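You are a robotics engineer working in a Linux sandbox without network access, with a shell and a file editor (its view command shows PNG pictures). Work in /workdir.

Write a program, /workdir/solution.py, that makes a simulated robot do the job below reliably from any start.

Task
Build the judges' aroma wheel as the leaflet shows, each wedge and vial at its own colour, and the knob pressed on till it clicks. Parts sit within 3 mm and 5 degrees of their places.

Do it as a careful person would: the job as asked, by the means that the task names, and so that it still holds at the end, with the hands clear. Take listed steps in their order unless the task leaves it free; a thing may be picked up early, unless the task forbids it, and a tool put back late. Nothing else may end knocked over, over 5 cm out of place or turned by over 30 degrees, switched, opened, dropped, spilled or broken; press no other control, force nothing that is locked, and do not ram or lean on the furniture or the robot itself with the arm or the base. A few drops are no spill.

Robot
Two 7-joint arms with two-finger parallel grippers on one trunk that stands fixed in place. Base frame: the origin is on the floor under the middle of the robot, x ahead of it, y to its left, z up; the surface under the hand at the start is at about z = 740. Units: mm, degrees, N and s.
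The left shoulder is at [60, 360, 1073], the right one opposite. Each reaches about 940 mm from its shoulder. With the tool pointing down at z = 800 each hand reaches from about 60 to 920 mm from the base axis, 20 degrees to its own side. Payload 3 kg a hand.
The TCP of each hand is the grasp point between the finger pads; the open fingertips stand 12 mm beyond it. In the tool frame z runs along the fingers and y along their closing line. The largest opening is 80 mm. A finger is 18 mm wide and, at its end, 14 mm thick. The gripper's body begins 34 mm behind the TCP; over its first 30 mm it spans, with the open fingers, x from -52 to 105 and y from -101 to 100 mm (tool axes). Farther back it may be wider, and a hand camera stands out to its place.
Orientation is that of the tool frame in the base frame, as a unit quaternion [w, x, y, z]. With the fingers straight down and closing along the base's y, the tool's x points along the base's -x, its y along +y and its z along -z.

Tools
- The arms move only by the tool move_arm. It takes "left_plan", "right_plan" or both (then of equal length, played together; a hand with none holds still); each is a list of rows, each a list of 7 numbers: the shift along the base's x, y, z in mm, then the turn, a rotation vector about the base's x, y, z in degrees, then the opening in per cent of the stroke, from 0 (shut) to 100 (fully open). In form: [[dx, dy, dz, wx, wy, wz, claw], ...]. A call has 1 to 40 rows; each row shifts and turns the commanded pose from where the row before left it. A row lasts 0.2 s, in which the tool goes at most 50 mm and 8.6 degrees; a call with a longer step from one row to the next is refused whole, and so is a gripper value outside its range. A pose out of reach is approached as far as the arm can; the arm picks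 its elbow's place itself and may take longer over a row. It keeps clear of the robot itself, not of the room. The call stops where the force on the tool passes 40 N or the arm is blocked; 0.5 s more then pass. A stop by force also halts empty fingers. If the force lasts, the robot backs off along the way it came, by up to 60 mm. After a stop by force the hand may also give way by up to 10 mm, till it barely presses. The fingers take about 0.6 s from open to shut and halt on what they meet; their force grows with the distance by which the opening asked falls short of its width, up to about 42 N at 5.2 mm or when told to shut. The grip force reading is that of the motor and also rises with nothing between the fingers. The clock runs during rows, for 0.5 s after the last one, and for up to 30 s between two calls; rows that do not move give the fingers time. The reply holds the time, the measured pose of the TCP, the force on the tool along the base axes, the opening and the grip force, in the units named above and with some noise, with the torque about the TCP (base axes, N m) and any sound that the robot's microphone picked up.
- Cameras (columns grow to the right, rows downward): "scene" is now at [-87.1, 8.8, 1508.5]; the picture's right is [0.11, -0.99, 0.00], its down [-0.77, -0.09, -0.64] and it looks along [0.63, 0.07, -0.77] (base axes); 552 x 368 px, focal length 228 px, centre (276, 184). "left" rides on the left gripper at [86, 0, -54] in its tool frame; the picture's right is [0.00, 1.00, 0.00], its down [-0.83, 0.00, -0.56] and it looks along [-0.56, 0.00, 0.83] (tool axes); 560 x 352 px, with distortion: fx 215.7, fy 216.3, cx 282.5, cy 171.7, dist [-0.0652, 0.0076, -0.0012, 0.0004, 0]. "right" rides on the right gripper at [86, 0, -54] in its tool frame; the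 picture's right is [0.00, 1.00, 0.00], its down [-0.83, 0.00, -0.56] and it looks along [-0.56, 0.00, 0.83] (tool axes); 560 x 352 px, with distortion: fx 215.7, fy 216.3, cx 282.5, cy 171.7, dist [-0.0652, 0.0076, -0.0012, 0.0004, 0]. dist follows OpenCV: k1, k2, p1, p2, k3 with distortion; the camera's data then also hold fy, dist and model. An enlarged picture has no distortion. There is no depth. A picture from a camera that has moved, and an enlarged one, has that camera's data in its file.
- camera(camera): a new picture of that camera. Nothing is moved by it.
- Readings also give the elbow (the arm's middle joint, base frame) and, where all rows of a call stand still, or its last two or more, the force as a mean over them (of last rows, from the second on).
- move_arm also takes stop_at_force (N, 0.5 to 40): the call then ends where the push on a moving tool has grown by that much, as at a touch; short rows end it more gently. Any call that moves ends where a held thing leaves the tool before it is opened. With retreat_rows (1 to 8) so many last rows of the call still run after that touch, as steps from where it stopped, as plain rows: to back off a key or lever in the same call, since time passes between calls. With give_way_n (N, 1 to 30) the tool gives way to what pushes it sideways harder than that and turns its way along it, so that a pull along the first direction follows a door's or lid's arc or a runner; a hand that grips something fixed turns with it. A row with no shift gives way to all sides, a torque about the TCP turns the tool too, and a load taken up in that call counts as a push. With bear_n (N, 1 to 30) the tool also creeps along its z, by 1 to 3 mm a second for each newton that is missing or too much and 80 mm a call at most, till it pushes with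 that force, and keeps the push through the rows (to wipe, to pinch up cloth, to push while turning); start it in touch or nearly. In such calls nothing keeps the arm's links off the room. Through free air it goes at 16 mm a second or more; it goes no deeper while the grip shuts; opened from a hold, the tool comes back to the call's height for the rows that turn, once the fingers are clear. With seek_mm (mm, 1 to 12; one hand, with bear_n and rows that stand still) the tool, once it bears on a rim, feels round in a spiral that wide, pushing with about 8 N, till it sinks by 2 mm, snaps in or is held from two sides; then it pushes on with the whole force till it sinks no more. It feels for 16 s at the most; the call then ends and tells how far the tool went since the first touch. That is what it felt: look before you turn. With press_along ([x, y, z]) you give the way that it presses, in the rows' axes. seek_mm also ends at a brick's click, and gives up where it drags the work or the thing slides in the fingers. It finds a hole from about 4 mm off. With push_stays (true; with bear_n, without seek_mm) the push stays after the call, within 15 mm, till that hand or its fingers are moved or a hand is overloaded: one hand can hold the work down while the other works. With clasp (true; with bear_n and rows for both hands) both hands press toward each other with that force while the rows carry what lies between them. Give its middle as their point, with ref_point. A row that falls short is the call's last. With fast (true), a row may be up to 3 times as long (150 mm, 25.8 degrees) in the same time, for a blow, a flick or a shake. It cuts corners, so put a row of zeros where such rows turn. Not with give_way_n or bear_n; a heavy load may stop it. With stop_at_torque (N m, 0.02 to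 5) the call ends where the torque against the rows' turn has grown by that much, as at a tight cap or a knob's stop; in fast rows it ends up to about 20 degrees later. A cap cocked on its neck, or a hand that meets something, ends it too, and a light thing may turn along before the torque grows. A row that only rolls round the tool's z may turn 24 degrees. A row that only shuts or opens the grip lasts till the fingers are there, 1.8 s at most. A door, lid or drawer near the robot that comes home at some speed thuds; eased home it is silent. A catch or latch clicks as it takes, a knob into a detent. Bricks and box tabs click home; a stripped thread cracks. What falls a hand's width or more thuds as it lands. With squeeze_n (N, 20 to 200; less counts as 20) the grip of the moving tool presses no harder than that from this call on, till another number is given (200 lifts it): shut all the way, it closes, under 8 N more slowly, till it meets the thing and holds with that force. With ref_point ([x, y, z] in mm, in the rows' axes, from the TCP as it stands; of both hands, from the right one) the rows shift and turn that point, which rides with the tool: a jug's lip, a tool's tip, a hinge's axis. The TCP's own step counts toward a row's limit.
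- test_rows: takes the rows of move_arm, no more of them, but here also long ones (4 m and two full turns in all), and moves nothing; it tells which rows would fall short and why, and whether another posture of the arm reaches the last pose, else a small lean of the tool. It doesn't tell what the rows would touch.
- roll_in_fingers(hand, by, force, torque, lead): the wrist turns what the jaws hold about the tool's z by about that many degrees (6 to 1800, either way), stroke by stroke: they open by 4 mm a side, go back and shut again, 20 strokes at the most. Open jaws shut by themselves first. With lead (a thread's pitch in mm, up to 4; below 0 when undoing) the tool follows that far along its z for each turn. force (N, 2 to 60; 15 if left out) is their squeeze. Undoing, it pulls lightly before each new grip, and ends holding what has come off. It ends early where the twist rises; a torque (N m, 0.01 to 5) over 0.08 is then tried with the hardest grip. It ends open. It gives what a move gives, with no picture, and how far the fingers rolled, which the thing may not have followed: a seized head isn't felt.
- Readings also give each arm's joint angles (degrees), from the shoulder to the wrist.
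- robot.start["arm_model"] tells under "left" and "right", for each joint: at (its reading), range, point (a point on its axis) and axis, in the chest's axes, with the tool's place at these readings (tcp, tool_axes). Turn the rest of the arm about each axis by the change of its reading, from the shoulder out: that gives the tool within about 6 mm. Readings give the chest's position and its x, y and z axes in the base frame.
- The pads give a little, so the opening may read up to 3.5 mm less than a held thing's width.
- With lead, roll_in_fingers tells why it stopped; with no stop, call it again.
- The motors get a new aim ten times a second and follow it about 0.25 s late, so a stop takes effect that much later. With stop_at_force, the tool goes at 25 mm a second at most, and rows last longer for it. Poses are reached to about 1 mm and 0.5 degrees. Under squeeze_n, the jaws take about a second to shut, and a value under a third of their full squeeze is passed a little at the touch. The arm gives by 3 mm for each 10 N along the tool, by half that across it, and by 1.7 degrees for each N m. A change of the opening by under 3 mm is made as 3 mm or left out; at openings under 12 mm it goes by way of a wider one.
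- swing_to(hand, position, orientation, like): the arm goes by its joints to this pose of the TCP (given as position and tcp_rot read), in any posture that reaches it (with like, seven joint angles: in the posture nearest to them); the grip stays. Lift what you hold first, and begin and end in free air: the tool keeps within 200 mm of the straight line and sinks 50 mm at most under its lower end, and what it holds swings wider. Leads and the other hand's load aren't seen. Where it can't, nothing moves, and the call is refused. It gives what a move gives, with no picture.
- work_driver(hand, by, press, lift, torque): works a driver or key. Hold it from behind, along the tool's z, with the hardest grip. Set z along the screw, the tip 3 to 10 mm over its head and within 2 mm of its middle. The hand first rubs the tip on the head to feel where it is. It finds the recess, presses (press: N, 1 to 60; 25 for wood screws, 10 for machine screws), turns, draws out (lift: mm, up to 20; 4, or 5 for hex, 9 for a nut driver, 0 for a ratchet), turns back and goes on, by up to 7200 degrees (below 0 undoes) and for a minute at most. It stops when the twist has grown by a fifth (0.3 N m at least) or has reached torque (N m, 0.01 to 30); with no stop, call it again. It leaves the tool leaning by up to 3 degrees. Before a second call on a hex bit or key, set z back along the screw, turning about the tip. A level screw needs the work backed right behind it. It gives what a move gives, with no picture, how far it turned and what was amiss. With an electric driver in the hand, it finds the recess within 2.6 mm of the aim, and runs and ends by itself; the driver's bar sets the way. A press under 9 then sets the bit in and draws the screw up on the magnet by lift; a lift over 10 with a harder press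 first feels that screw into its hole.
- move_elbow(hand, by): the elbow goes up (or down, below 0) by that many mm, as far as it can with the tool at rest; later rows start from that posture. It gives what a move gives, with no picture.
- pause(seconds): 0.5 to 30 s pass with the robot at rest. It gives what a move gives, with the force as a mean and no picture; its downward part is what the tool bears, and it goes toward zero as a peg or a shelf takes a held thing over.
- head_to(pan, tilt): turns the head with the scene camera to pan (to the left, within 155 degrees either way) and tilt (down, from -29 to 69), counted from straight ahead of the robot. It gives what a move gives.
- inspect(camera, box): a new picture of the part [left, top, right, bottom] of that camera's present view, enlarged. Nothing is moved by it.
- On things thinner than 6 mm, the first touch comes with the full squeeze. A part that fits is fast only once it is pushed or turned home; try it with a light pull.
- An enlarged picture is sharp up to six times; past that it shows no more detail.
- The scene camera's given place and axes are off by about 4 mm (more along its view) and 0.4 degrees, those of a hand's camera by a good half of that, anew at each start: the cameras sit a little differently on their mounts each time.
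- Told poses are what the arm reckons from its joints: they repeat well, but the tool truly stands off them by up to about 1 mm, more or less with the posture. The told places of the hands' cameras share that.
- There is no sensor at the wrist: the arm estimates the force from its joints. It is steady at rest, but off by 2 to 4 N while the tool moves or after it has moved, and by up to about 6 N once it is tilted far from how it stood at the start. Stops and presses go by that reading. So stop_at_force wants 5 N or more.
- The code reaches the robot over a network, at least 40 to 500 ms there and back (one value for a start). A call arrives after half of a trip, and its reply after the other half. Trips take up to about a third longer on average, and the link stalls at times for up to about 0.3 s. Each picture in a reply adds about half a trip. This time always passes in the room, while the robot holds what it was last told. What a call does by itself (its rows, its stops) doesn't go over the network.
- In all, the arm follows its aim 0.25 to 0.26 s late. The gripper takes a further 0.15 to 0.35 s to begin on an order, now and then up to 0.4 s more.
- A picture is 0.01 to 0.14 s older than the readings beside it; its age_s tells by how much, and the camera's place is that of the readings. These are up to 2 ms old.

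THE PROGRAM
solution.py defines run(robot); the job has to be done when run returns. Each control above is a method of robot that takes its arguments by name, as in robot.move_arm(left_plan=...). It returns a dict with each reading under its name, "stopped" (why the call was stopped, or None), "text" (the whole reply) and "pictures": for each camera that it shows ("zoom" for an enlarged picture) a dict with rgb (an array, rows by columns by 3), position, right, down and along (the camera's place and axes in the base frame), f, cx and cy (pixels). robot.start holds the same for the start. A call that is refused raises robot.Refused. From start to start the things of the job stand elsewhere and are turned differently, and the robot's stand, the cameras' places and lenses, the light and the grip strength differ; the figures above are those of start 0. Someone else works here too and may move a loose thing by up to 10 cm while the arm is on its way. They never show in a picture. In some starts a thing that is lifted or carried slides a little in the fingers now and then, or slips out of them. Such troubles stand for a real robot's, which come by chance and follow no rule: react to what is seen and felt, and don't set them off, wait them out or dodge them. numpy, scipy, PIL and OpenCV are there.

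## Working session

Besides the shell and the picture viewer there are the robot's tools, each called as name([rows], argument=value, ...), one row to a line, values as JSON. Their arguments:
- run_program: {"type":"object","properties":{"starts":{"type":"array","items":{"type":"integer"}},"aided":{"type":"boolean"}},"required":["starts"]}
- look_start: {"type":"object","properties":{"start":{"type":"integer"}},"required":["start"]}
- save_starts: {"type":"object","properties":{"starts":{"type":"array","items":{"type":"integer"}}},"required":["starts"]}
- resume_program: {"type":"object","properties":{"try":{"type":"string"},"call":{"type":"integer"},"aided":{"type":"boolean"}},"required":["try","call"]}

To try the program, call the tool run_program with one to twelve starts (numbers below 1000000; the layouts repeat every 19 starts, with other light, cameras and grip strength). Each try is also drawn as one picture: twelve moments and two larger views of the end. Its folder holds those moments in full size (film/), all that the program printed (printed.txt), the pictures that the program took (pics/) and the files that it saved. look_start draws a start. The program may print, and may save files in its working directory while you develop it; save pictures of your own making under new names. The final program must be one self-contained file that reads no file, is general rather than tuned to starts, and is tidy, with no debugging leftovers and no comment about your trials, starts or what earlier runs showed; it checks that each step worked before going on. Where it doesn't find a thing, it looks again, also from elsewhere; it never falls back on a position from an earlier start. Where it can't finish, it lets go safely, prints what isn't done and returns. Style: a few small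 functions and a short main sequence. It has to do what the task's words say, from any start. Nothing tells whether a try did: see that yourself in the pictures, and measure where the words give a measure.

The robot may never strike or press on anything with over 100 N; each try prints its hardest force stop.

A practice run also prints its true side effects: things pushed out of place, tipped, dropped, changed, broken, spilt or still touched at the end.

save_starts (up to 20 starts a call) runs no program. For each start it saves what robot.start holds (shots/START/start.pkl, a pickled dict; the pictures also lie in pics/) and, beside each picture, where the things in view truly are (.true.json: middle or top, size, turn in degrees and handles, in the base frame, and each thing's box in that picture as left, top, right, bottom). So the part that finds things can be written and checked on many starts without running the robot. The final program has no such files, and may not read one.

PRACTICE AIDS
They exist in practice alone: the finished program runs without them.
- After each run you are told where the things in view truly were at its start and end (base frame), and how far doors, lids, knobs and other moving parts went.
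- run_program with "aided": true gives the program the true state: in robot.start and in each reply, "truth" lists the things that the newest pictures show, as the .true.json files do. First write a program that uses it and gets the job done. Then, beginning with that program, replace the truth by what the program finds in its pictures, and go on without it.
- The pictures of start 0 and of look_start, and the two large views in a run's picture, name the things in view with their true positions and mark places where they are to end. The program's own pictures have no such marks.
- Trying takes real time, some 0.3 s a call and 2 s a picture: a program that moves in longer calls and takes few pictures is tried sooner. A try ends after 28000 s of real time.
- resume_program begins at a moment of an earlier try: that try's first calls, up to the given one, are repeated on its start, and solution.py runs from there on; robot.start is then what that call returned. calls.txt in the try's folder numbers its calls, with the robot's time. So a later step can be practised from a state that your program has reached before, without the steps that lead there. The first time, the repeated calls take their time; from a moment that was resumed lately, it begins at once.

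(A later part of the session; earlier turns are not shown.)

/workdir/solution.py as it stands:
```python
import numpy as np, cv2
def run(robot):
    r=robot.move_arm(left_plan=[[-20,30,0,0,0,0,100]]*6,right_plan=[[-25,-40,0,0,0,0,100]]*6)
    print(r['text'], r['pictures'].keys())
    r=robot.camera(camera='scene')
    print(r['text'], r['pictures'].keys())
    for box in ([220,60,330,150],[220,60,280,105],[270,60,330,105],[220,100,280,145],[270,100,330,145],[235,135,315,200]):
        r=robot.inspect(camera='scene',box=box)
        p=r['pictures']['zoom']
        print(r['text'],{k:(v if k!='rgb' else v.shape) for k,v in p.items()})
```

```bash
cd /workdir; ls runs/004_start1 runs/004_start1/pics; cat runs/004_start1/calls.txt; cat > mont.py <<'E'
import sys,cv2,numpy as np
out,cols,scale=sys.argv[1],int(sys.argv[2]),float(sys.argv[3])
ims=[cv2.imread(f) for f in sys.argv[4:]]
H=max(i.shape[0] for i in ims);W=max(i.shape[1] for i in ims)
o=[]
for f,i in zip(sys.argv[4:],ims):
    c=np.zeros((H,W,3),np.uint8);c[:i.shape[0],:i.shape[1]]=i
    c=cv2.resize(c,None,fx=scale,fy=scale,interpolation=cv2.INTER_CUBIC if scale>1 else cv2.INTER_AREA)
    cv2.putText(c,f.split('/')[-1][:-4],(3,12),0,0.45,(0,255,255),1);o.append(c)
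while len(o)%cols:o.append(o[0]*0)
cv2.imwrite(out,np.vstack([np.hstack(o[i:i+cols]) for i in range(0,len(o),cols)]))
E
python3 mont.py /tmp/m.png 2 1.6 runs/004_start1/pics/*zoom*.png
```

```text
runs/004_start1:
calls.txt
film
film.png
pics
printed.txt
solution.py

runs/004_start1/pics:
000_left.json
000_left.png
000_right.json
000_right.png
000_scene.json
000_scene.png
002_scene.json
002_scene.png
003_zoom.json
003_zoom.png
004_zoom.json
004_zoom.png
005_zoom.json
005_zoom.png
006_zoom.json
006_zoom.png
007_zoom.json
007_zoom.png
008_zoom.json
008_zoom.png
1 1.8 s move_arm
2 1.8 s camera
3 1.9 s inspect
4 2.0 s inspect
5 2.1 s inspect
6 2.2 s inspect
7 2.3 s inspect
8 2.4 s inspect
```

View /tmp/m.png

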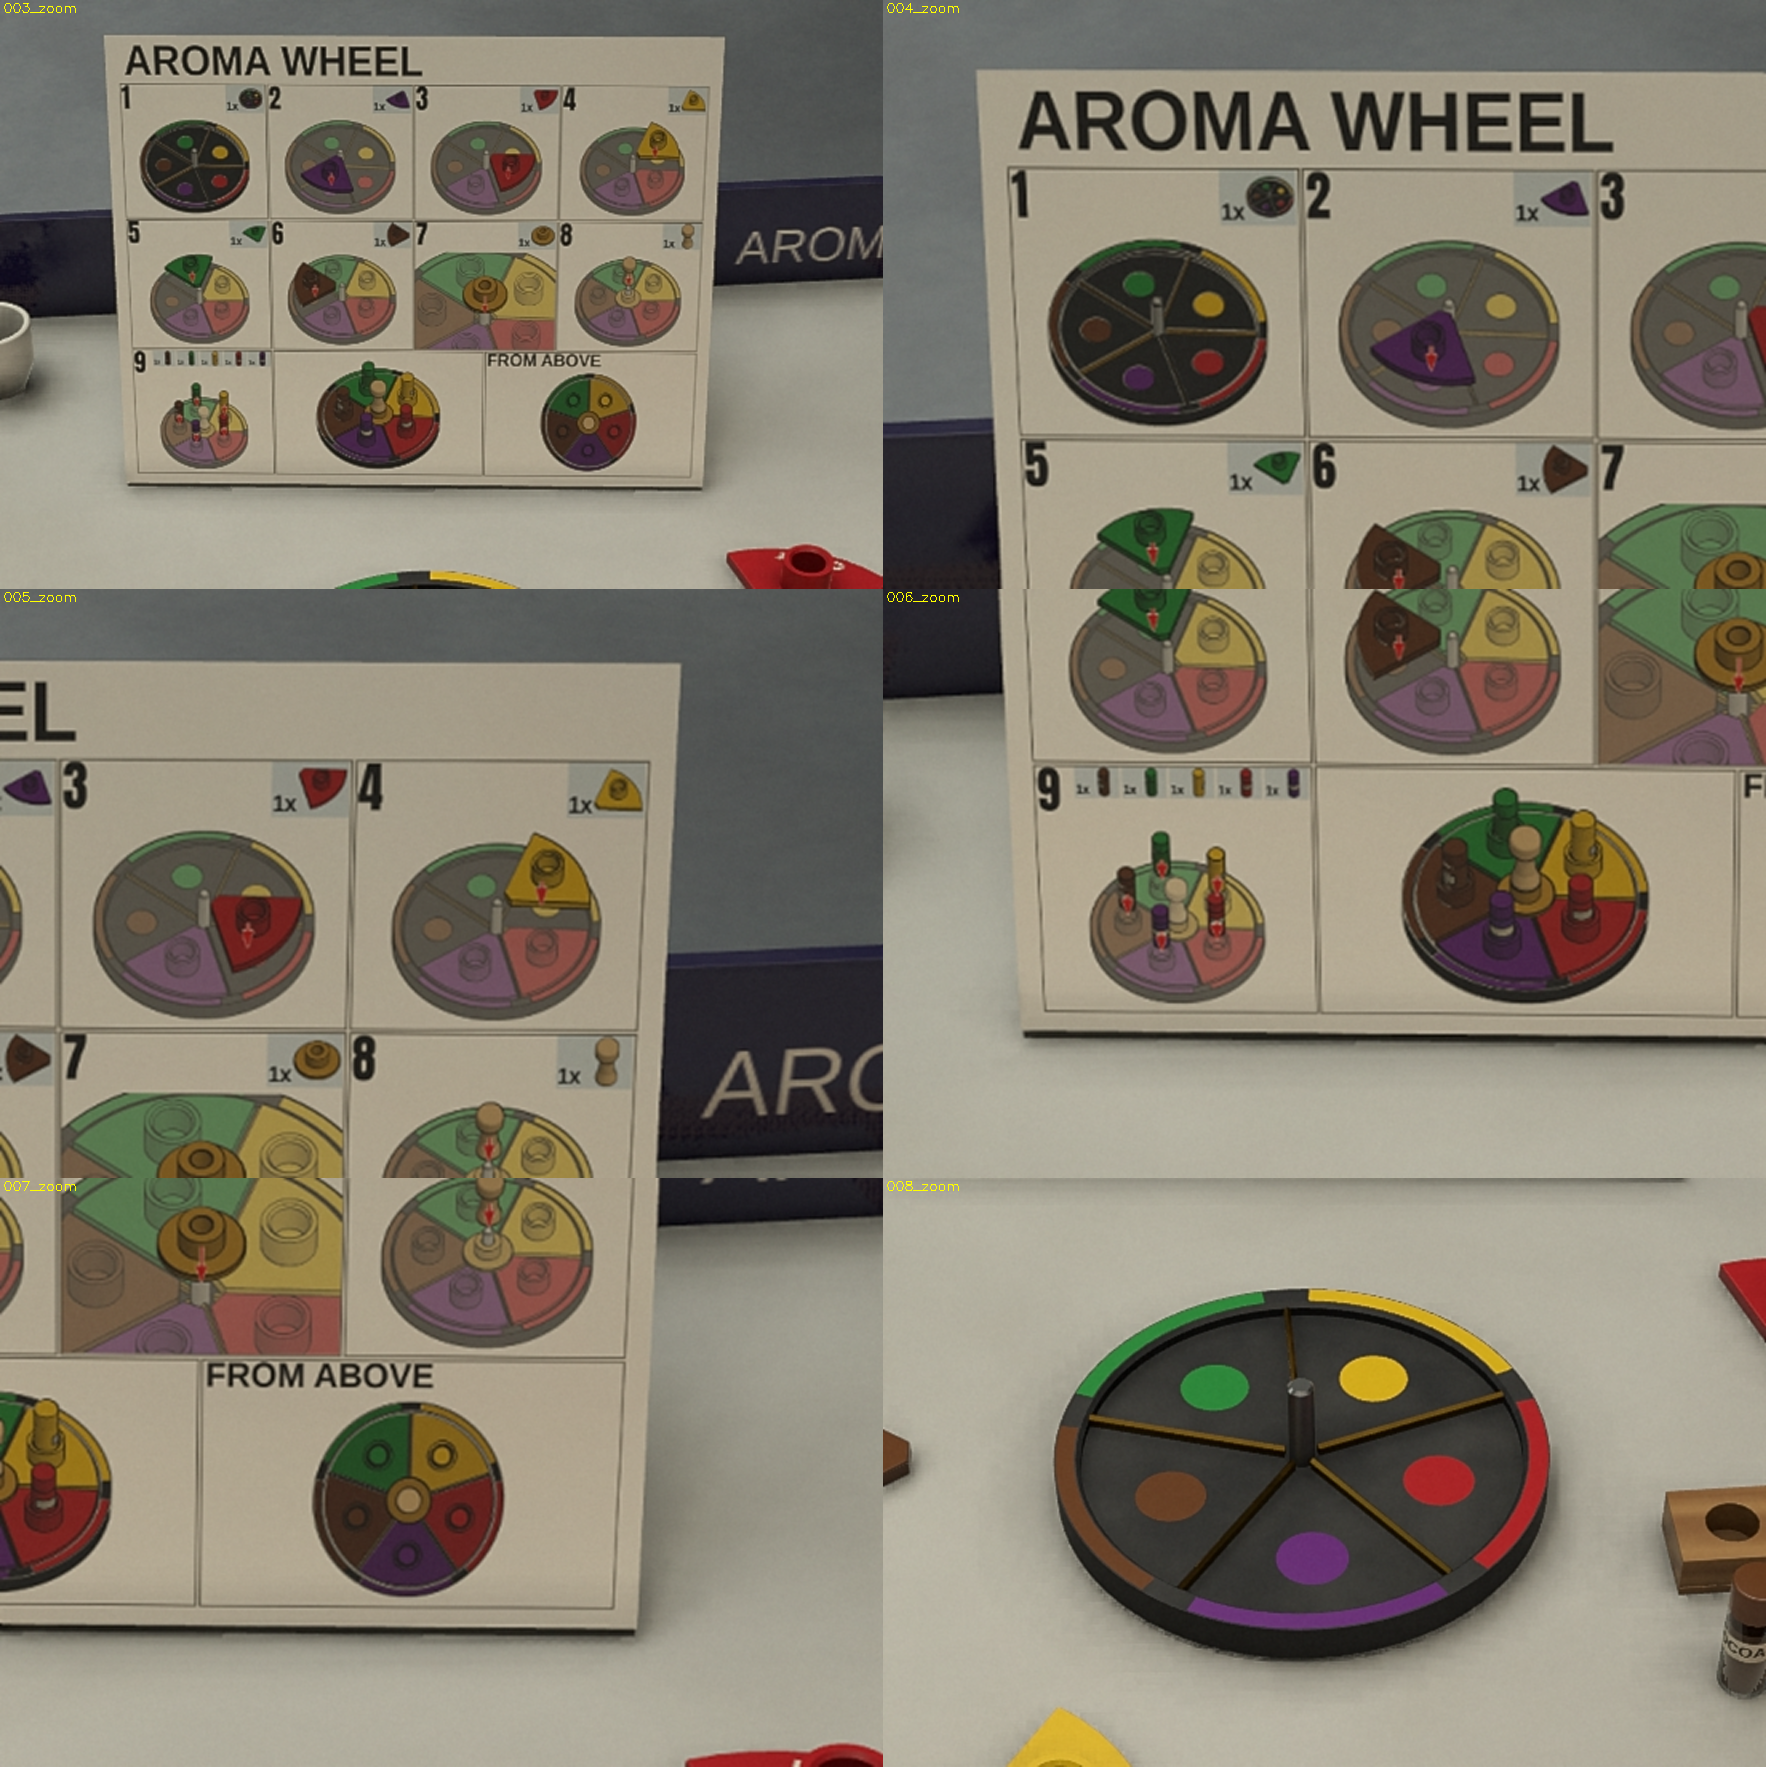

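```bash
cd /workdir; cat > devlib.py <<'E'
import numpy as np, cv2, pickle
from scipy.spatial.transform import Rotation as Rot
DOWN=Rot.from_quat([0,1,0,0])
def Rz(a): return Rot.from_euler('z',a,degrees=True)
def down(yaw=0,pitch=0): return Rz(yaw)*Rot.from_euler('y',pitch,degrees=True)*DOWN
class Arm:
    def __init__(s,robot,side):
        s.robot,s.side=robot,side; s.read(robot.start); s.claw=100
    def read(s,r):
        s.r=r; s.p=np.array(r[s.side+'_position'],float); q=r[s.side+'_tcp_rot']; s.R=Rot.from_quat([*q[1:],q[0]])
        s.F=np.array(r[s.side+'_force']); s.open=r[s.side+'_opening']
    def go(s,p=None,R=None,claw=None,step=40,rstep=8,hold=0,**kw):
        d=np.zeros(3) if p is None else np.array(p,float)-s.p
        w=np.zeros(3) if R is None else (R*s.R.inv()).as_rotvec(degrees=True)
        if claw is not None: s.claw=claw
        n=int(max(1,np.ceil(np.linalg.norm(d)/step),np.ceil(np.linalg.norm(w)/rstep)))
        rows=[[*map(float,d/n),*map(float,w/n),s.claw]]*n+[[0,0,0,0,0,0,s.claw]]*hold
        while rows:
            r=s.robot.move_arm(**{s.side+'_plan':rows[:40]},**kw); rows=rows[40:]
            s.read(r)
            if r['stopped']: print('STOP',r['stopped']); break
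        return r
def project(pic,P):
    d=np.atleast_2d(P)-pic['position']; x,y,z=d@pic['right'],d@pic['down'],d@pic['along']; x=x/z;y=y/z
    if 'dist' in pic:
        k1,k2,p1,p2,k3=pic['dist']; r=x*x+y*y; g=1+k1*r+k2*r*r+k3*r**3
        x,y=x*g+2*p1*x*y+p2*(r+2*x*x),y*g+p1*(r+2*y*y)+2*p2*x*y
    return np.c_[pic['cx']+pic['f']*x,pic['cy']+pic.get('fy',pic['f'])*y]
def zoom(robot,arm,P,rad,log,tag):
    pic=robot.camera(camera=arm.side)['pictures'][arm.side] if not hasattr(arm,'cam') else None
    u,v=project(pic,P)[0]; h=max(rad*pic['f']/np.linalg.norm(np.array(P)-pic['position']),30); w=h*560/352
    box=[int(max(0,u-w)),int(max(0,v-h)),int(min(560,u+w)),int(min(352,v+h))]
    r=robot.inspect(camera=arm.side,box=box)
    log.append(dict(tag=tag,full=pic,zoom=r['pictures']['zoom'],box=box,p=arm.p.copy(),q=arm.R.as_quat(),side=arm.side,truth=r.get('truth')))
E
cat devlib.py > solution.py; cat >> solution.py <<'E'
def run(robot):
    T={t['name']:t for t in robot.start['truth']}
    print(robot.start['truth'])
    L,R=Arm(robot,'left'),Arm(robot,'right'); log=[]
    L.go([450,450,1000]); 
    c=np.array(T['aroma wheel base']['centre']); c[2]=755
    R.go(c+[0,0,220],down(0))
    for yaw,h in ((0,170),(-80,170),(80,170),(150,170)):
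        o=Rz(yaw).apply([30,0,0])
        r=R.go(c+o+[0,0,h],down(yaw),hold=1); print(r['text'])
        zoom(robot,R,c,130,log,f'base{yaw}')
    R.go(c+[0,0,220],down(0))
    R.go(c+[0,0,75],down(0),hold=1)
    zoom(robot,R,c+[0,0,20],35,log,'spindle')
    R.go(c+[0,0,200])
    for n,rad in (('red wedge',65),('centre knob',40),('brass hub',35),('red aroma vial',45)):
        c=np.array(T[n]['centre'])
        for yaw,h,o in ((0,110,50),(T[n]['yaw']%180-90,70,0)):
            R.go(np.r_[R.p[:2],930])
            R.go(np.r_[(c+Rz(yaw).apply([o,0,0]))[:2],930],down(yaw))
            r=R.go(c+Rz(yaw).apply([o,0,h]),down(yaw),hold=1)
            zoom(robot,R,c,rad,log,n+str(h))
    pickle.dump(log,open('log.pkl','wb'))
E
```

```text
(no output)
```

run_program(starts=[0], aided=true)

```text
start 0: the program ran to its end; ended at 69 s after 59 calls; force stops 0; side effects: none; picture: runs/005_start0/film.png
truly, at the start (base frame, mm): purple wedge middle [698.0, 350.0, 754.0], turned 172.0 degrees; purple aroma vial middle [447.0, -266.0, 771.0], turned 141.0 degrees; red wedge middle [711.0, -215.0, 754.0], turned 169.0 degrees; red aroma vial middle [594.0, -168.0, 771.0], turned -119.0 degrees; yellow wedge middle [487.0, 197.0, 754.0], turned -73.0 degrees; yellow aroma vial middle [369.0, -379.0, 771.0], turned 128.0 degrees; green wedge middle [368.0, 404.0, 754.0], turned 27.0 degrees; green aroma vial middle [613.0, -317.0, 771.0], turned -135.0 degrees; brown wedge middle [647.0, 207.0, 754.0], turned -119.0 degrees; brown aroma vial middle [607.0, -248.0, 771.0], turned -43.0 degrees; brass hub middle [694.0, -340.0, 750.0], turned -102.0 degrees; centre knob middle [716.0, -549.0, 754.0], turned 95.0 degrees; vial rack middle [545.0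, -290.0, 751.0], turned -90.0 degrees; aroma wheel base middle [610.0, 0.0, 769.0], turned -90.0 degrees; leaflet middle [905.0, -75.0, 873.0], turned -94.0 degrees
truly, at the end (base frame, mm): purple wedge middle [698.0, 350.0, 754.0], turned 172.0 degrees; purple aroma vial middle [447.0, -266.0, 771.0], turned 141.0 degrees; red wedge middle [711.0, -215.0, 754.0], turned 169.0 degrees; red aroma vial middle [594.0, -168.0, 771.0], turned -119.0 degrees; yellow wedge middle [487.0, 197.0, 754.0], turned -73.0 degrees; yellow aroma vial middle [369.0, -379.0, 771.0], turned 128.0 degrees; green wedge middle [368.0, 404.0, 754.0], turned 27.0 degrees; green aroma vial middle [613.0, -317.0, 771.0], turned -135.0 degrees; brown wedge middle [647.0, 207.0, 754.0], turned -119.0 degrees; brown aroma vial middle [607.0, -248.0, 771.0], turned -43.0 degrees; brass hub middle [694.0, -340.0, 750.0], turned -102.0 degrees; centre knob middle [716.0, -549.0, 754.0], turned 95.0 degrees; vial rack middle [545.0, -290.0, 751.0], turned -90.0 degrees; aroma wheel base middle [610.0, 0.0, 769.0], turned -90.0 degrees; leaflet middle [905.0, -75.0, 873.0], turned -94.0 degrees
270.0]
chest position: [-0.1, 0.1, 1072.9]
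chest axes: [[1.0, 0.0, 0.0], [0.0, 1.0, 0.0], [0.0, 0.0, 1.0]]
head pan, tilt: [6.5, 50.5]
time_s: 10.6
left_position: [450.0, 449.9, 1000.1]
left_tcp_rot: [0.001, 0.0, 1.0, 0.0]
left_force: [-0.9, 1.5, 0.7]
left_wrist_torque: [-0.17, -0.11, -0.11]
left_opening: 80.0
left_finger_force: 0.0
left_joint angles: [-4.6, -20.3, -8.5, 151.3, -3.9, 48.8, -10.0]
left_elbow: [25.9, 370.0, 1397.9]
right_position: [614.3, -30.1, 925.5]
right_tcp_rot: [0.0, 0.642, 0.767, 0.003]
right_force: [-0.1, 1.3, 0.3]
right_wrist_torque: [-0.06, 0.12, -0.13]
right_opening: 80.0
right_finger_force: 0.0
right_joint angles: [36.1, 26.0, -5.9, 105.1, 3.5, 48.9, 108.4]
right_elbow: [237.2, -242.0, 1321.1]
right joints allow a turn about the tool's z of: [10.0, -350.0]
chest position: [-0.1, 0.1, 1072.9]
chest axes: [[1.0, 0.0, 0.0], [0.0, 1.0, 0.0], [0.0, 0.0, 1.0]]
head pan, tilt: [6.5, 50.5]
time_s: 16.1
left_position: [450.1, 449.9, 1000.1]
left_tcp_rot: [0.0, 0.0, 1.0, 0.0]
left_force: [-1.4, 0.4, -0.3]
left_wrist_torque: [-0.14, -0.24, 0.03]
left_opening: 80.0
left_finger_force: 0.0
left_joint angles: [-4.6, -20.3, -8.5, 151.3, -3.9, 48.8, -10.0]
left_elbow: [25.9, 370.0, 1397.9]
right_position: [614.6, 30.0, 925.4]
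right_tcp_rot: [0.004, -0.643, 0.765, 0.001]
right_force: [0.3, 0.5, -1.1]
right_wrist_torque: [0.02, 0.06, -0.04]
right_opening: 80.0
right_finger_force: 0.0
right_joint angles: [16.9, 33.0, 21.2, 96.2, -14.1, 53.0, -36.6]
right_elbow: [277.9, -263.0, 1295.9]
right joints allow a turn about the tool's z of: [170.0, -190.0]
chest position: [0.0, 0.1, 1072.9]
chest axes: [[1.0, 0.0, -0.0001], [0.0, 1.0, 0.0], [0.0001, 0.0, 1.0]]
head pan, tilt: [6.5, 50.5]
time_s: 19.4
left_position: [450.0, 449.8, 1000.1]
left_tcp_rot: [0.0, 0.0, 1.0, 0.0]
left_force: [-1.0, 0.0, 0.1]
left_wrist_torque: [-0.09, -0.19, 0.12]
left_opening: 80.0
left_finger_force: 0.1
left_joint angles: [-4.6, -20.3, -8.5, 151.3, -3.9, 48.8, -10.0]
left_elbow: [25.9, 370.0, 1397.9]
right_position: [583.8, 14.9, 925.1]
right_tcp_rot: [0.001, 0.966, -0.26, 0.0]
right_force: [0.9, 0.6, 0.2]
right_wrist_torque: [0.07, 0.23, -0.03]
right_opening: 80.0
right_finger_force: 0.1
right_joint angles: [5.1, 30.5, 34.1, 104.3, -21.3, 51.7, -100.9]
right_elbow: [273.8, -293.9, 1310.1]
right joints allow a turn about the tool's z of: [240.0, -120.0]
chest position: [-0.1, 0.1, 1072.9]
chest axes: [[1.0, 0.0, 0.0], [0.0, 1.0, 0.0], [0.0, 0.0, 1.0]]
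head pan, tilt: [6.5, 50.5]
```

```bash
cd /workdir; head -c 600 runs/005_start0/printed.txt; ls runs/005_start0; ls runs/005_start0/pics/*zoom.png | wc -l; python3 mont.py /tmp/m.png 3 1.15 runs/005_start0/pics/*zoom*.png
```

```text
[{'name': 'purple wedge', 'centre': [698.0, 350.0, 754.0], 'size': [114.0, 87.0, 29.0], 'yaw': 172.0, 'tilt': 0, 'foot_top_z': [740.0, 769.0]}, {'name': 'purple aroma vial', 'centre': [447.0, -266.0, 771.0], 'size': [22.0, 22.0, 62.0], 'yaw': 141.0, 'tilt': 0, 'foot_top_z': [740.0, 802.0]}, {'name': 'red wedge', 'centre': [711.0, -215.0, 754.0], 'size': [114.0, 87.0, 29.0], 'yaw': 169.0, 'tilt': 0, 'foot_top_z': [740.0, 769.0]}, {'name': 'red aroma vial', 'centre': [594.0, -168.0, 771.0], 'size': [22.0, 22.0, 62.0], 'yaw': -119.0, 'tilt': 0, 'foot_top_z': [740.0, 802.0]}, {'name': 'yellow wedgcalls.txt
film
film.png
log.pkl
pics
printed.txt
solution.py
13
```

View /tmp/m.png

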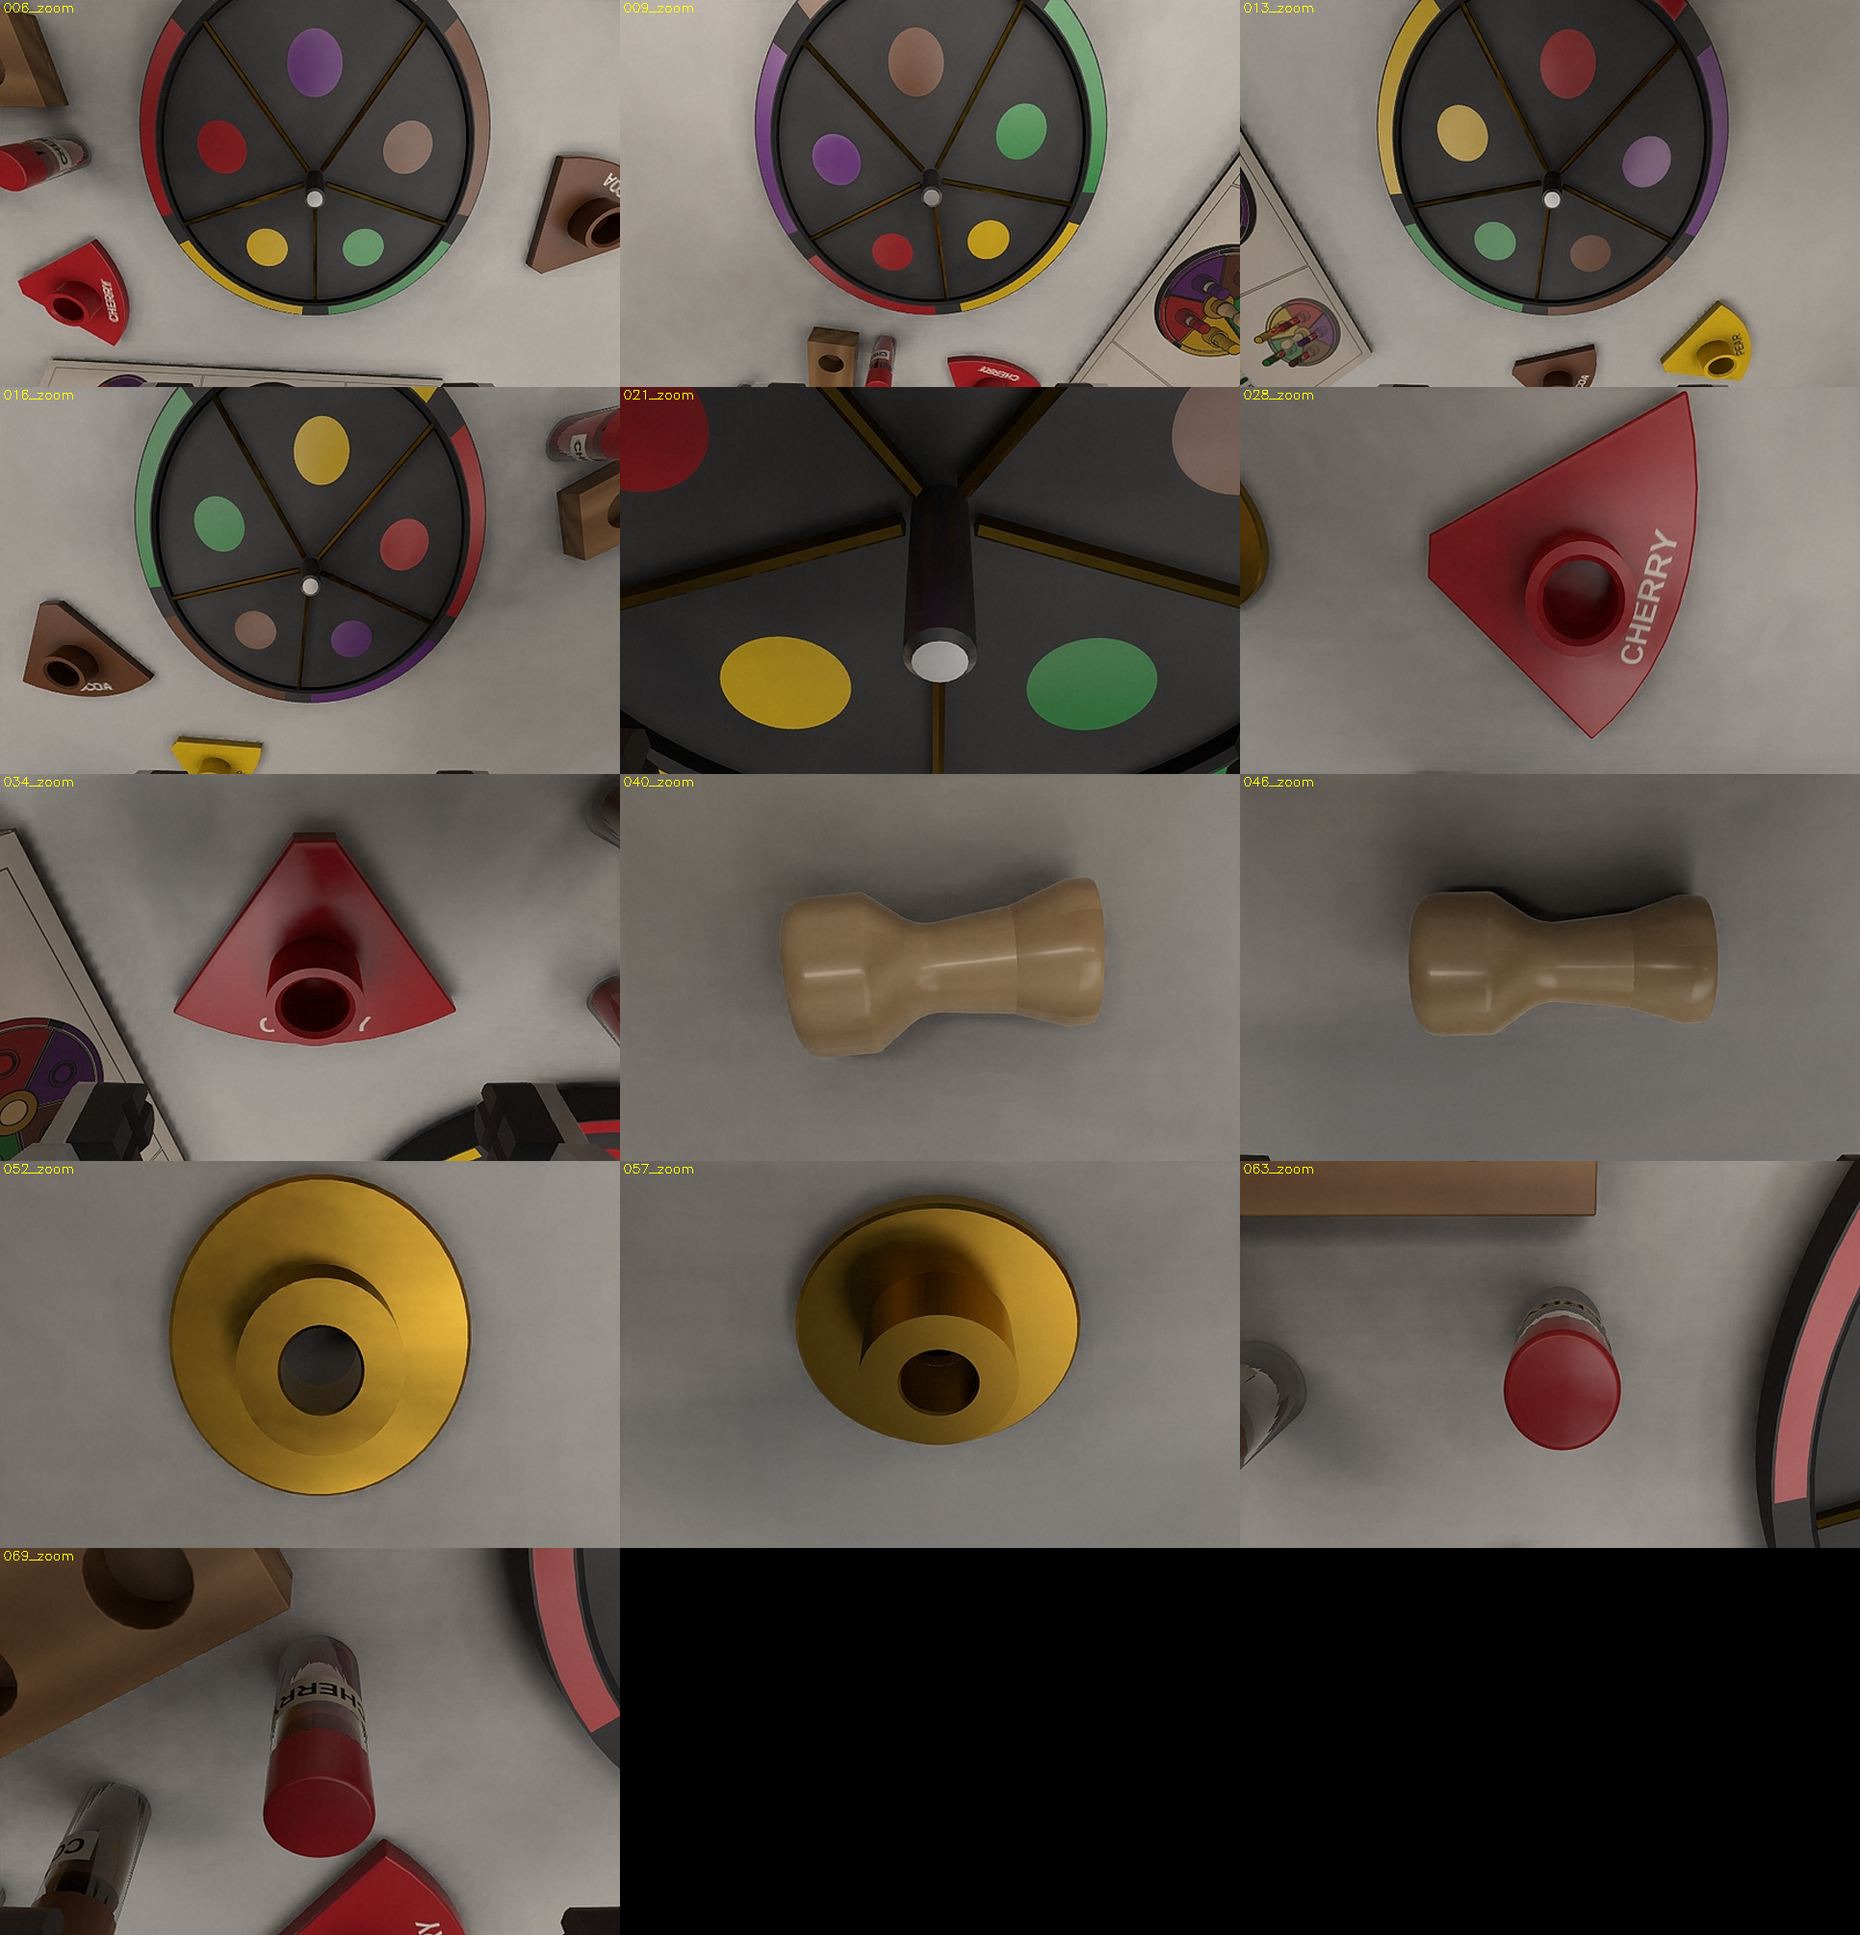

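View /workdir/runs/005_start0/film.png

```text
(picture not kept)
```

```bash
cd /workdir; cat > meas.py <<'E'
import pickle,numpy as np,cv2
from devlib import *
from scipy.optimize import least_squares
from scipy.ndimage import map_coordinates,gaussian_filter
log=pickle.load(open('runs/005_start0/log.pkl','rb'))
for l in log: print(l['tag'],l['box'],{k:np.round(v,3) for k,v in l['zoom'].items() if k!='rgb'})
def rect(pic,c,z,half,res):
    g=np.arange(-half,half,res); X,Y=np.meshgrid(g,g,indexing='ij')
    uv=project(pic,np.c_[X.ravel()+c[0],Y.ravel()+c[1],np.full(X.size,z)]).reshape(*X.shape,2).astype(np.float32)
    im=cv2.remap(pic['rgb'],uv[...,0],uv[...,1],cv2.INTER_CUBIC)
    return im
ims=[rect(log[0]['zoom'],[610,0],z,125,0.28) for z in (750,758)]
cv2.imwrite('/tmp/m.png',np.hstack(ims)[...,::-1])
E
python3 meas.py
```

```text
base0 [86, 0, 472, 213] {'position': array([554.2,   2.9, 979.7]), 'right': array([0.001, 1.   , 0.   ]), 'down': array([ 0.827, -0.001,  0.562]), 'along': array([ 0.562, -0.   , -0.827]), 'f': np.float64(285.6), 'cx': np.float64(285.9), 'cy': np.float64(270.0), 'age_s': np.float64(0.03)}
base-80 [91, 0, 475, 214] {'position': array([598.8,  55.3, 980.2]), 'right': array([0.985, 0.174, 0.002]), 'down': array([ 0.143, -0.816,  0.56 ]), 'along': array([ 0.099, -0.551, -0.828]), 'f': np.float64(287.2), 'cx': np.float64(279.7), 'cy': np.float64(269.6), 'age_s': np.float64(0.046)}
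base80 [88, 0, 475, 210] {'position': array([599.1, -53.5, 979.2]), 'right': array([-0.984,  0.176, -0.002]), 'down': array([0.144, 0.81 , 0.568]), 'along': array([ 0.102,  0.559, -0.823]), 'f': np.float64(284.8), 'cx': np.float64(282.0), 'cy': np.float64(271.8), 'age_s': np.float64(0.037)}
base150 [89, 0, 475, 212] {'position': array([657.5, -27. , 979.8]), 'right': array([-0.504, -0.863,  0.002]), 'down': array([-0.713,  0.418,  0.563]), 'along': array([-0.487,  0.282, -0.827]), 'f': np.float64(285.6), 'cx': np.float64(281.2), 'cy': np.float64(270.6), 'age_s': np.float64(0.026)}
spindle [193, 132, 366, 241] {'position': array([524.4,   1.2, 884.3]), 'right': array([-0.005,  1.   ,  0.001]), 'down': array([0.829, 0.004, 0.56 ]), 'along': array([ 0.56 ,  0.004, -0.829]), 'f': np.float64(682.5), 'cx': np.float64(290.0), 'cy': np.float64(126.9), 'age_s': np.float64(0.041)}
red wedge110 [148, 2, 413, 168] {'position': array([ 675.1, -213. ,  918.2]), 'right': array([ 0.002,  1.   , -0.004]), 'down': array([0.827, 0.001, 0.563]), 'along': array([ 0.563, -0.004, -0.827]), 'f': np.float64(427.4), 'cx': np.float64(284.8), 'cy': np.float64(357.3), 'age_s': np.float64(0.042)}
red wedge70 [133, 78, 429, 264] {'position': array([ 694.5, -298.2,  878.8]), 'right': array([-0.981,  0.196,  0.006]), 'down': array([0.165, 0.809, 0.565]), 'along': array([ 0.106,  0.555, -0.825]), 'f': np.float64(389.0), 'cx': np.float64(283.2), 'cy': np.float64(175.7), 'age_s': np.float64(0.033)}
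centre knob110 [201, 34, 364, 136] {'position': array([ 680.1, -548. ,  918.9]), 'right': array([-0.   ,  1.   , -0.007]), 'down': array([0.827, 0.004, 0.562]), 'along': array([ 0.562, -0.006, -0.827]), 'f': np.float64(709.4), 'cx': np.float64(280.1), 'cy': np.float64(467.1), 'age_s': np.float64(0.034)}
centre knob70 [191, 116, 373, 230] {'position': array([ 630.4, -556.4,  878.1]), 'right': array([-0.087,  0.996,  0.   ]), 'down': array([0.823, 0.072, 0.563]), 'along': array([ 0.561,  0.049, -0.827]), 'f': np.float64(652.1), 'cx': np.float64(281.6), 'cy': np.float64(170.6), 'age_s': np.float64(0.034)}
brass hub110 [211, 40, 353, 129] {'position': array([ 658.1, -340.5,  914.4]), 'right': array([-0.001,  1.   ,  0.003]), 'down': array([ 0.826, -0.001,  0.564]), 'along': array([ 0.564,  0.003, -0.826]), 'f': np.float64(815.2), 'cx': np.float64(282.0), 'cy': np.float64(511.2), 'age_s': np.float64(0.044)}
brass hub70 [203, 122, 361, 222] {'position': array([ 610.5, -321.8,  875. ]), 'right': array([0.21 , 0.978, 0.001]), 'down': array([ 0.812, -0.176,  0.557]), 'along': array([ 0.545, -0.116, -0.83 ]), 'f': np.float64(747.5), 'cx': np.float64(281.9), 'cy': np.float64(173.5), 'age_s': np.float64(0.04)}
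red aroma vial110 [187, 27, 371, 142] {'position': array([ 558.7, -166.7,  935.8]), 'right': array([0.002, 1.   , 0.006]), 'down': array([ 0.829, -0.005,  0.56 ]), 'along': array([ 0.56 ,  0.004, -0.829]), 'f': np.float64(625.9), 'cx': np.float64(291.0), 'cy': np.float64(435.9), 'age_s': np.float64(0.031)}
red aroma vial70 [180, 109, 384, 237] {'position': array([ 518.5, -125.7,  895.4]), 'right': array([ 0.483,  0.876, -0.005]), 'down': array([ 0.724, -0.395,  0.566]), 'along': array([ 0.493, -0.277, -0.824]), 'f': np.float64(578.8), 'cx': np.float64(281.4), 'cy': np.float64(170.9), 'age_s': np.float64(0.054)}
```

View /tmp/m.png

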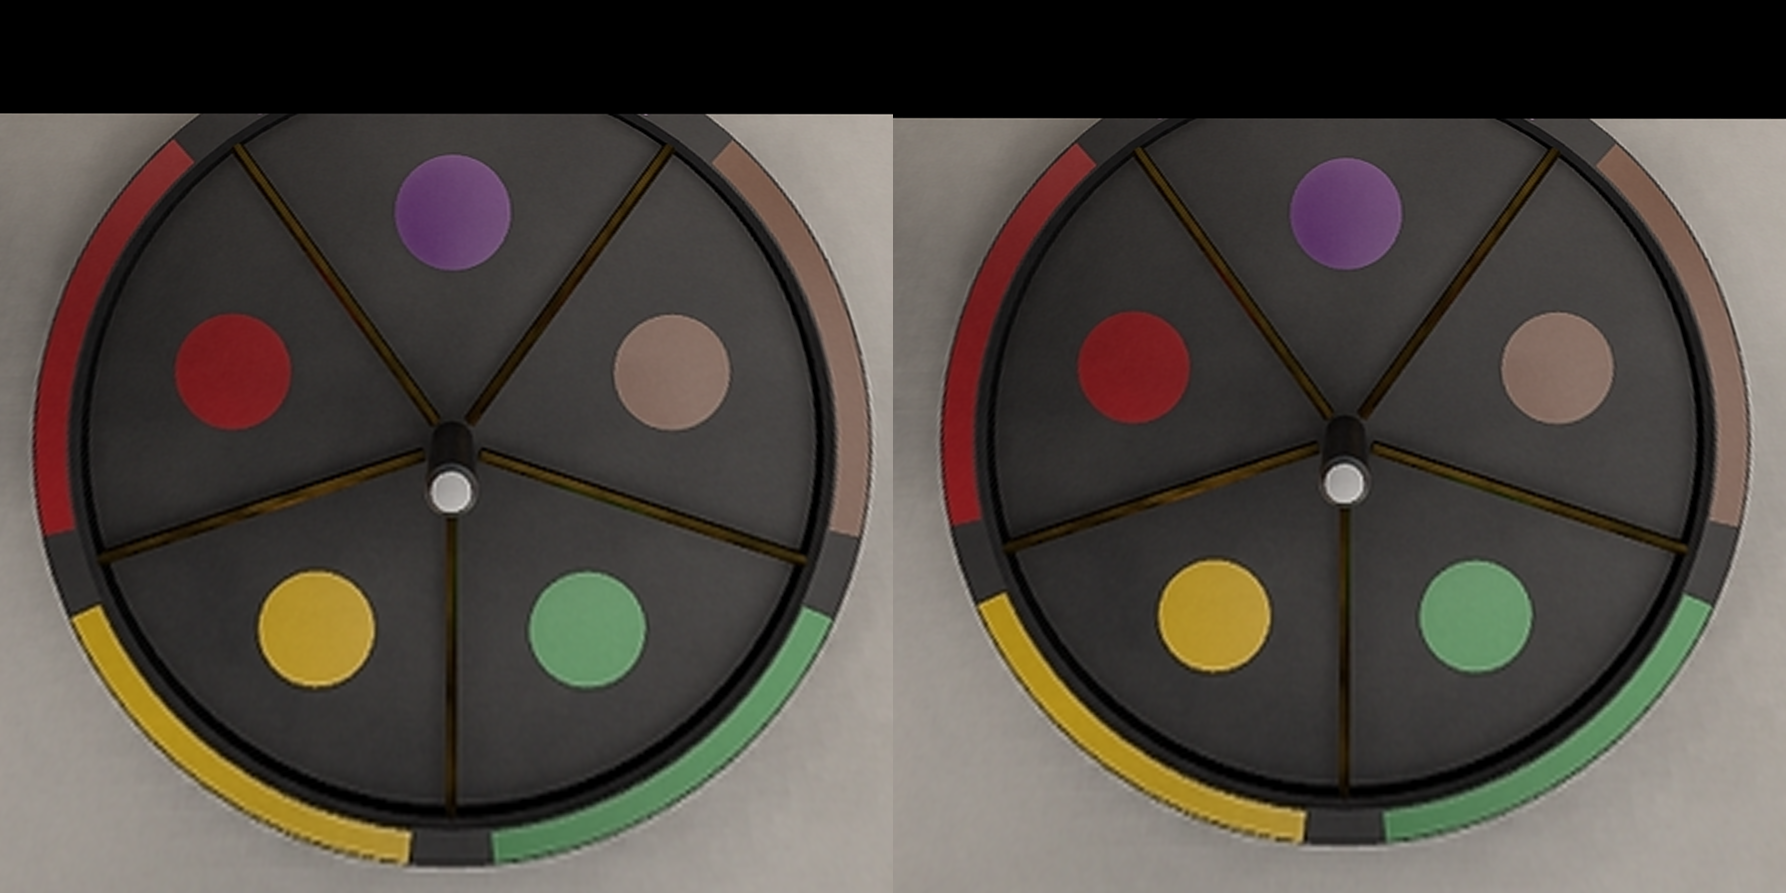

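```bash
cd /workdir; cat > fitlib.py <<'E'
import pickle,numpy as np,cv2
from devlib import *
from scipy.optimize import least_squares
from scipy.ndimage import map_coordinates,gaussian_filter,gaussian_filter1d
def corrected(pic,e):
    A=np.c_[pic['right'],pic['down'],pic['along']]; A=Rot.from_matrix(A).as_matrix()
    B=A@Rot.from_rotvec(e[3:],degrees=True).as_matrix()
    return dict(pic,position=pic['position']+A@e[:3],right=B[:,0],down=B[:,1],along=B[:,2])
def circ(c,r,z,a0=0,a1=360,n=40):
    a=np.radians(np.linspace(a0,a1,n,endpoint=False))
    P=np.c_[c[0]+r*np.cos(a),c[1]+r*np.sin(a),np.full(n,z)]; T=np.c_[-np.sin(a),np.cos(a),0*a]
    return np.hstack([P,T])
def line(a,b,n=20):
    a,b=np.array(a,float),np.array(b,float); t=(np.arange(n)+.5)/n
    return np.hstack([a+t[:,None]*(b-a),np.tile((b-a)/np.linalg.norm(b-a),(n,1))])
def search(pic,M,reach):
    uv=project(pic,M[:,:3]); t=project(pic,M[:,:3]+.1*M[:,3:])-uv; t/=np.linalg.norm(t,axis=1)[:,None]; n=np.c_[t[:,1],-t[:,0]]
    s=np.arange(-reach-2,reach+2.01,.25); Q=uv[:,None]+s[None,:,None]*n[:,None]-.5
    im=pic['rgb'].astype(float)
    pr=np.stack([map_coordinates(im[...,k],[Q[...,1],Q[...,0]],order=1,cval=np.nan) for k in range(3)],-1)
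    g=np.linalg.norm(gaussian_filter1d(pr,3,axis=1,order=1),axis=2)[:,8:-8]*4; ok=np.isfinite(g).all(1); g=np.nan_to_num(g)
    k=g.argmax(1); ok&=(k>0)&(k<g.shape[1]-1)&(g.max(1)>3)
    return uv+n*s[8:-8][k][:,None],n,ok
def fit(model,x0,free,reaches,prior={}):
    x=dict(x0)
    for reach in reaches:
        S=[search(p,M,reach) for p,M in model(x)]
        def res(v):
            y=dict(x,**dict(zip(free,v)))
            return np.concatenate([((project(p,M[:,:3])-q)*n).sum(1)[ok] for (p,M),(q,n,ok) in zip(model(y),S)]+[[(y[k]-x0[k])/s for k,s in prior.items()]])
        o=least_squares(res,[x[k] for k in free],loss='cauchy',f_scale=max(.3,reach/8)); x.update(zip(free,o.x))
    print('med',np.median(abs(o.fun)).round(3),{k:round(float(x[k]),2) for k in free})
    return x
def draw(ms,out,cols=2,sc=1.7):
    ims=[]
    for p,M in ms:
        im=cv2.resize(p['rgb'][...,::-1],None,fx=sc,fy=sc,interpolation=cv2.INTER_CUBIC)
        for u,v in project(p,M[:,:3])*sc-.5: cv2.circle(im,(int(round(u)),int(round(v))),1,(255,255,0),-1)
        ims.append(im)
    while len(ims)%cols: ims.append(ims[0]*0)
    cv2.imwrite(out,np.vstack([np.hstack(ims[i:i+cols]) for i in range(0,len(ims),cols)]))
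E
cat > meas.py <<'E'
from fitlib import *
log=pickle.load(open('runs/005_start0/log.pkl','rb'))
E=['e0','e1','e2','e3','e4','e5']
def base(x):
    e=np.array([x[k] for k in E]); c=np.array([x['x'],x['y']]); M=[]
    for k in range(5):
        a=np.radians(x['yaw']+72*k); M.append(circ(c+x['R']*np.array([np.cos(a),np.sin(a)]),x['r'],x['zf']))
        M.append(circ(c,x['rin'],x['zr'],x['yaw']+72*k-25,x['yaw']+72*k+25,12))
    M.append(circ(c,x['rs'],x['zs']))
    return [(corrected(l['zoom'],e),np.vstack(M)) for l in log[:5]]
x=dict(x=610,y=0,yaw=180,R=62,r=15.5,zf=750,rs=5,zs=799,rin=104.5,zr=758,**{k:0 for k in E})
x=fit(base,x,['x','y','yaw','R','r','zf','zs'],[10,8])
x=fit(base,x,list(x),[8,5,3,2,2],{k:10 for k in E})
draw(base(x),'/tmp/m.png')
pickle.dump(x,open('/tmp/x.pkl','wb'))
E
python3 meas.py
```

```text
med 0.56 {'x': 609.64, 'y': 1.5, 'yaw': 179.89, 'R': 64.75, 'r': 16.18, 'zf': 750.48, 'zs': 795.86}
med 0.011 {'x': 609.61, 'y': 1.44, 'yaw': 180.3, 'R': 64.18, 'r': 16.05, 'zf': 748.25, 'rs': 4.52, 'zs': 793.22, 'rin': 103.95, 'zr': 754.76, 'e0': -0.66, 'e1': -2.17, 'e2': 3.13, 'e3': -0.2, 'e4': 0.21, 'e5': -0.34}
```

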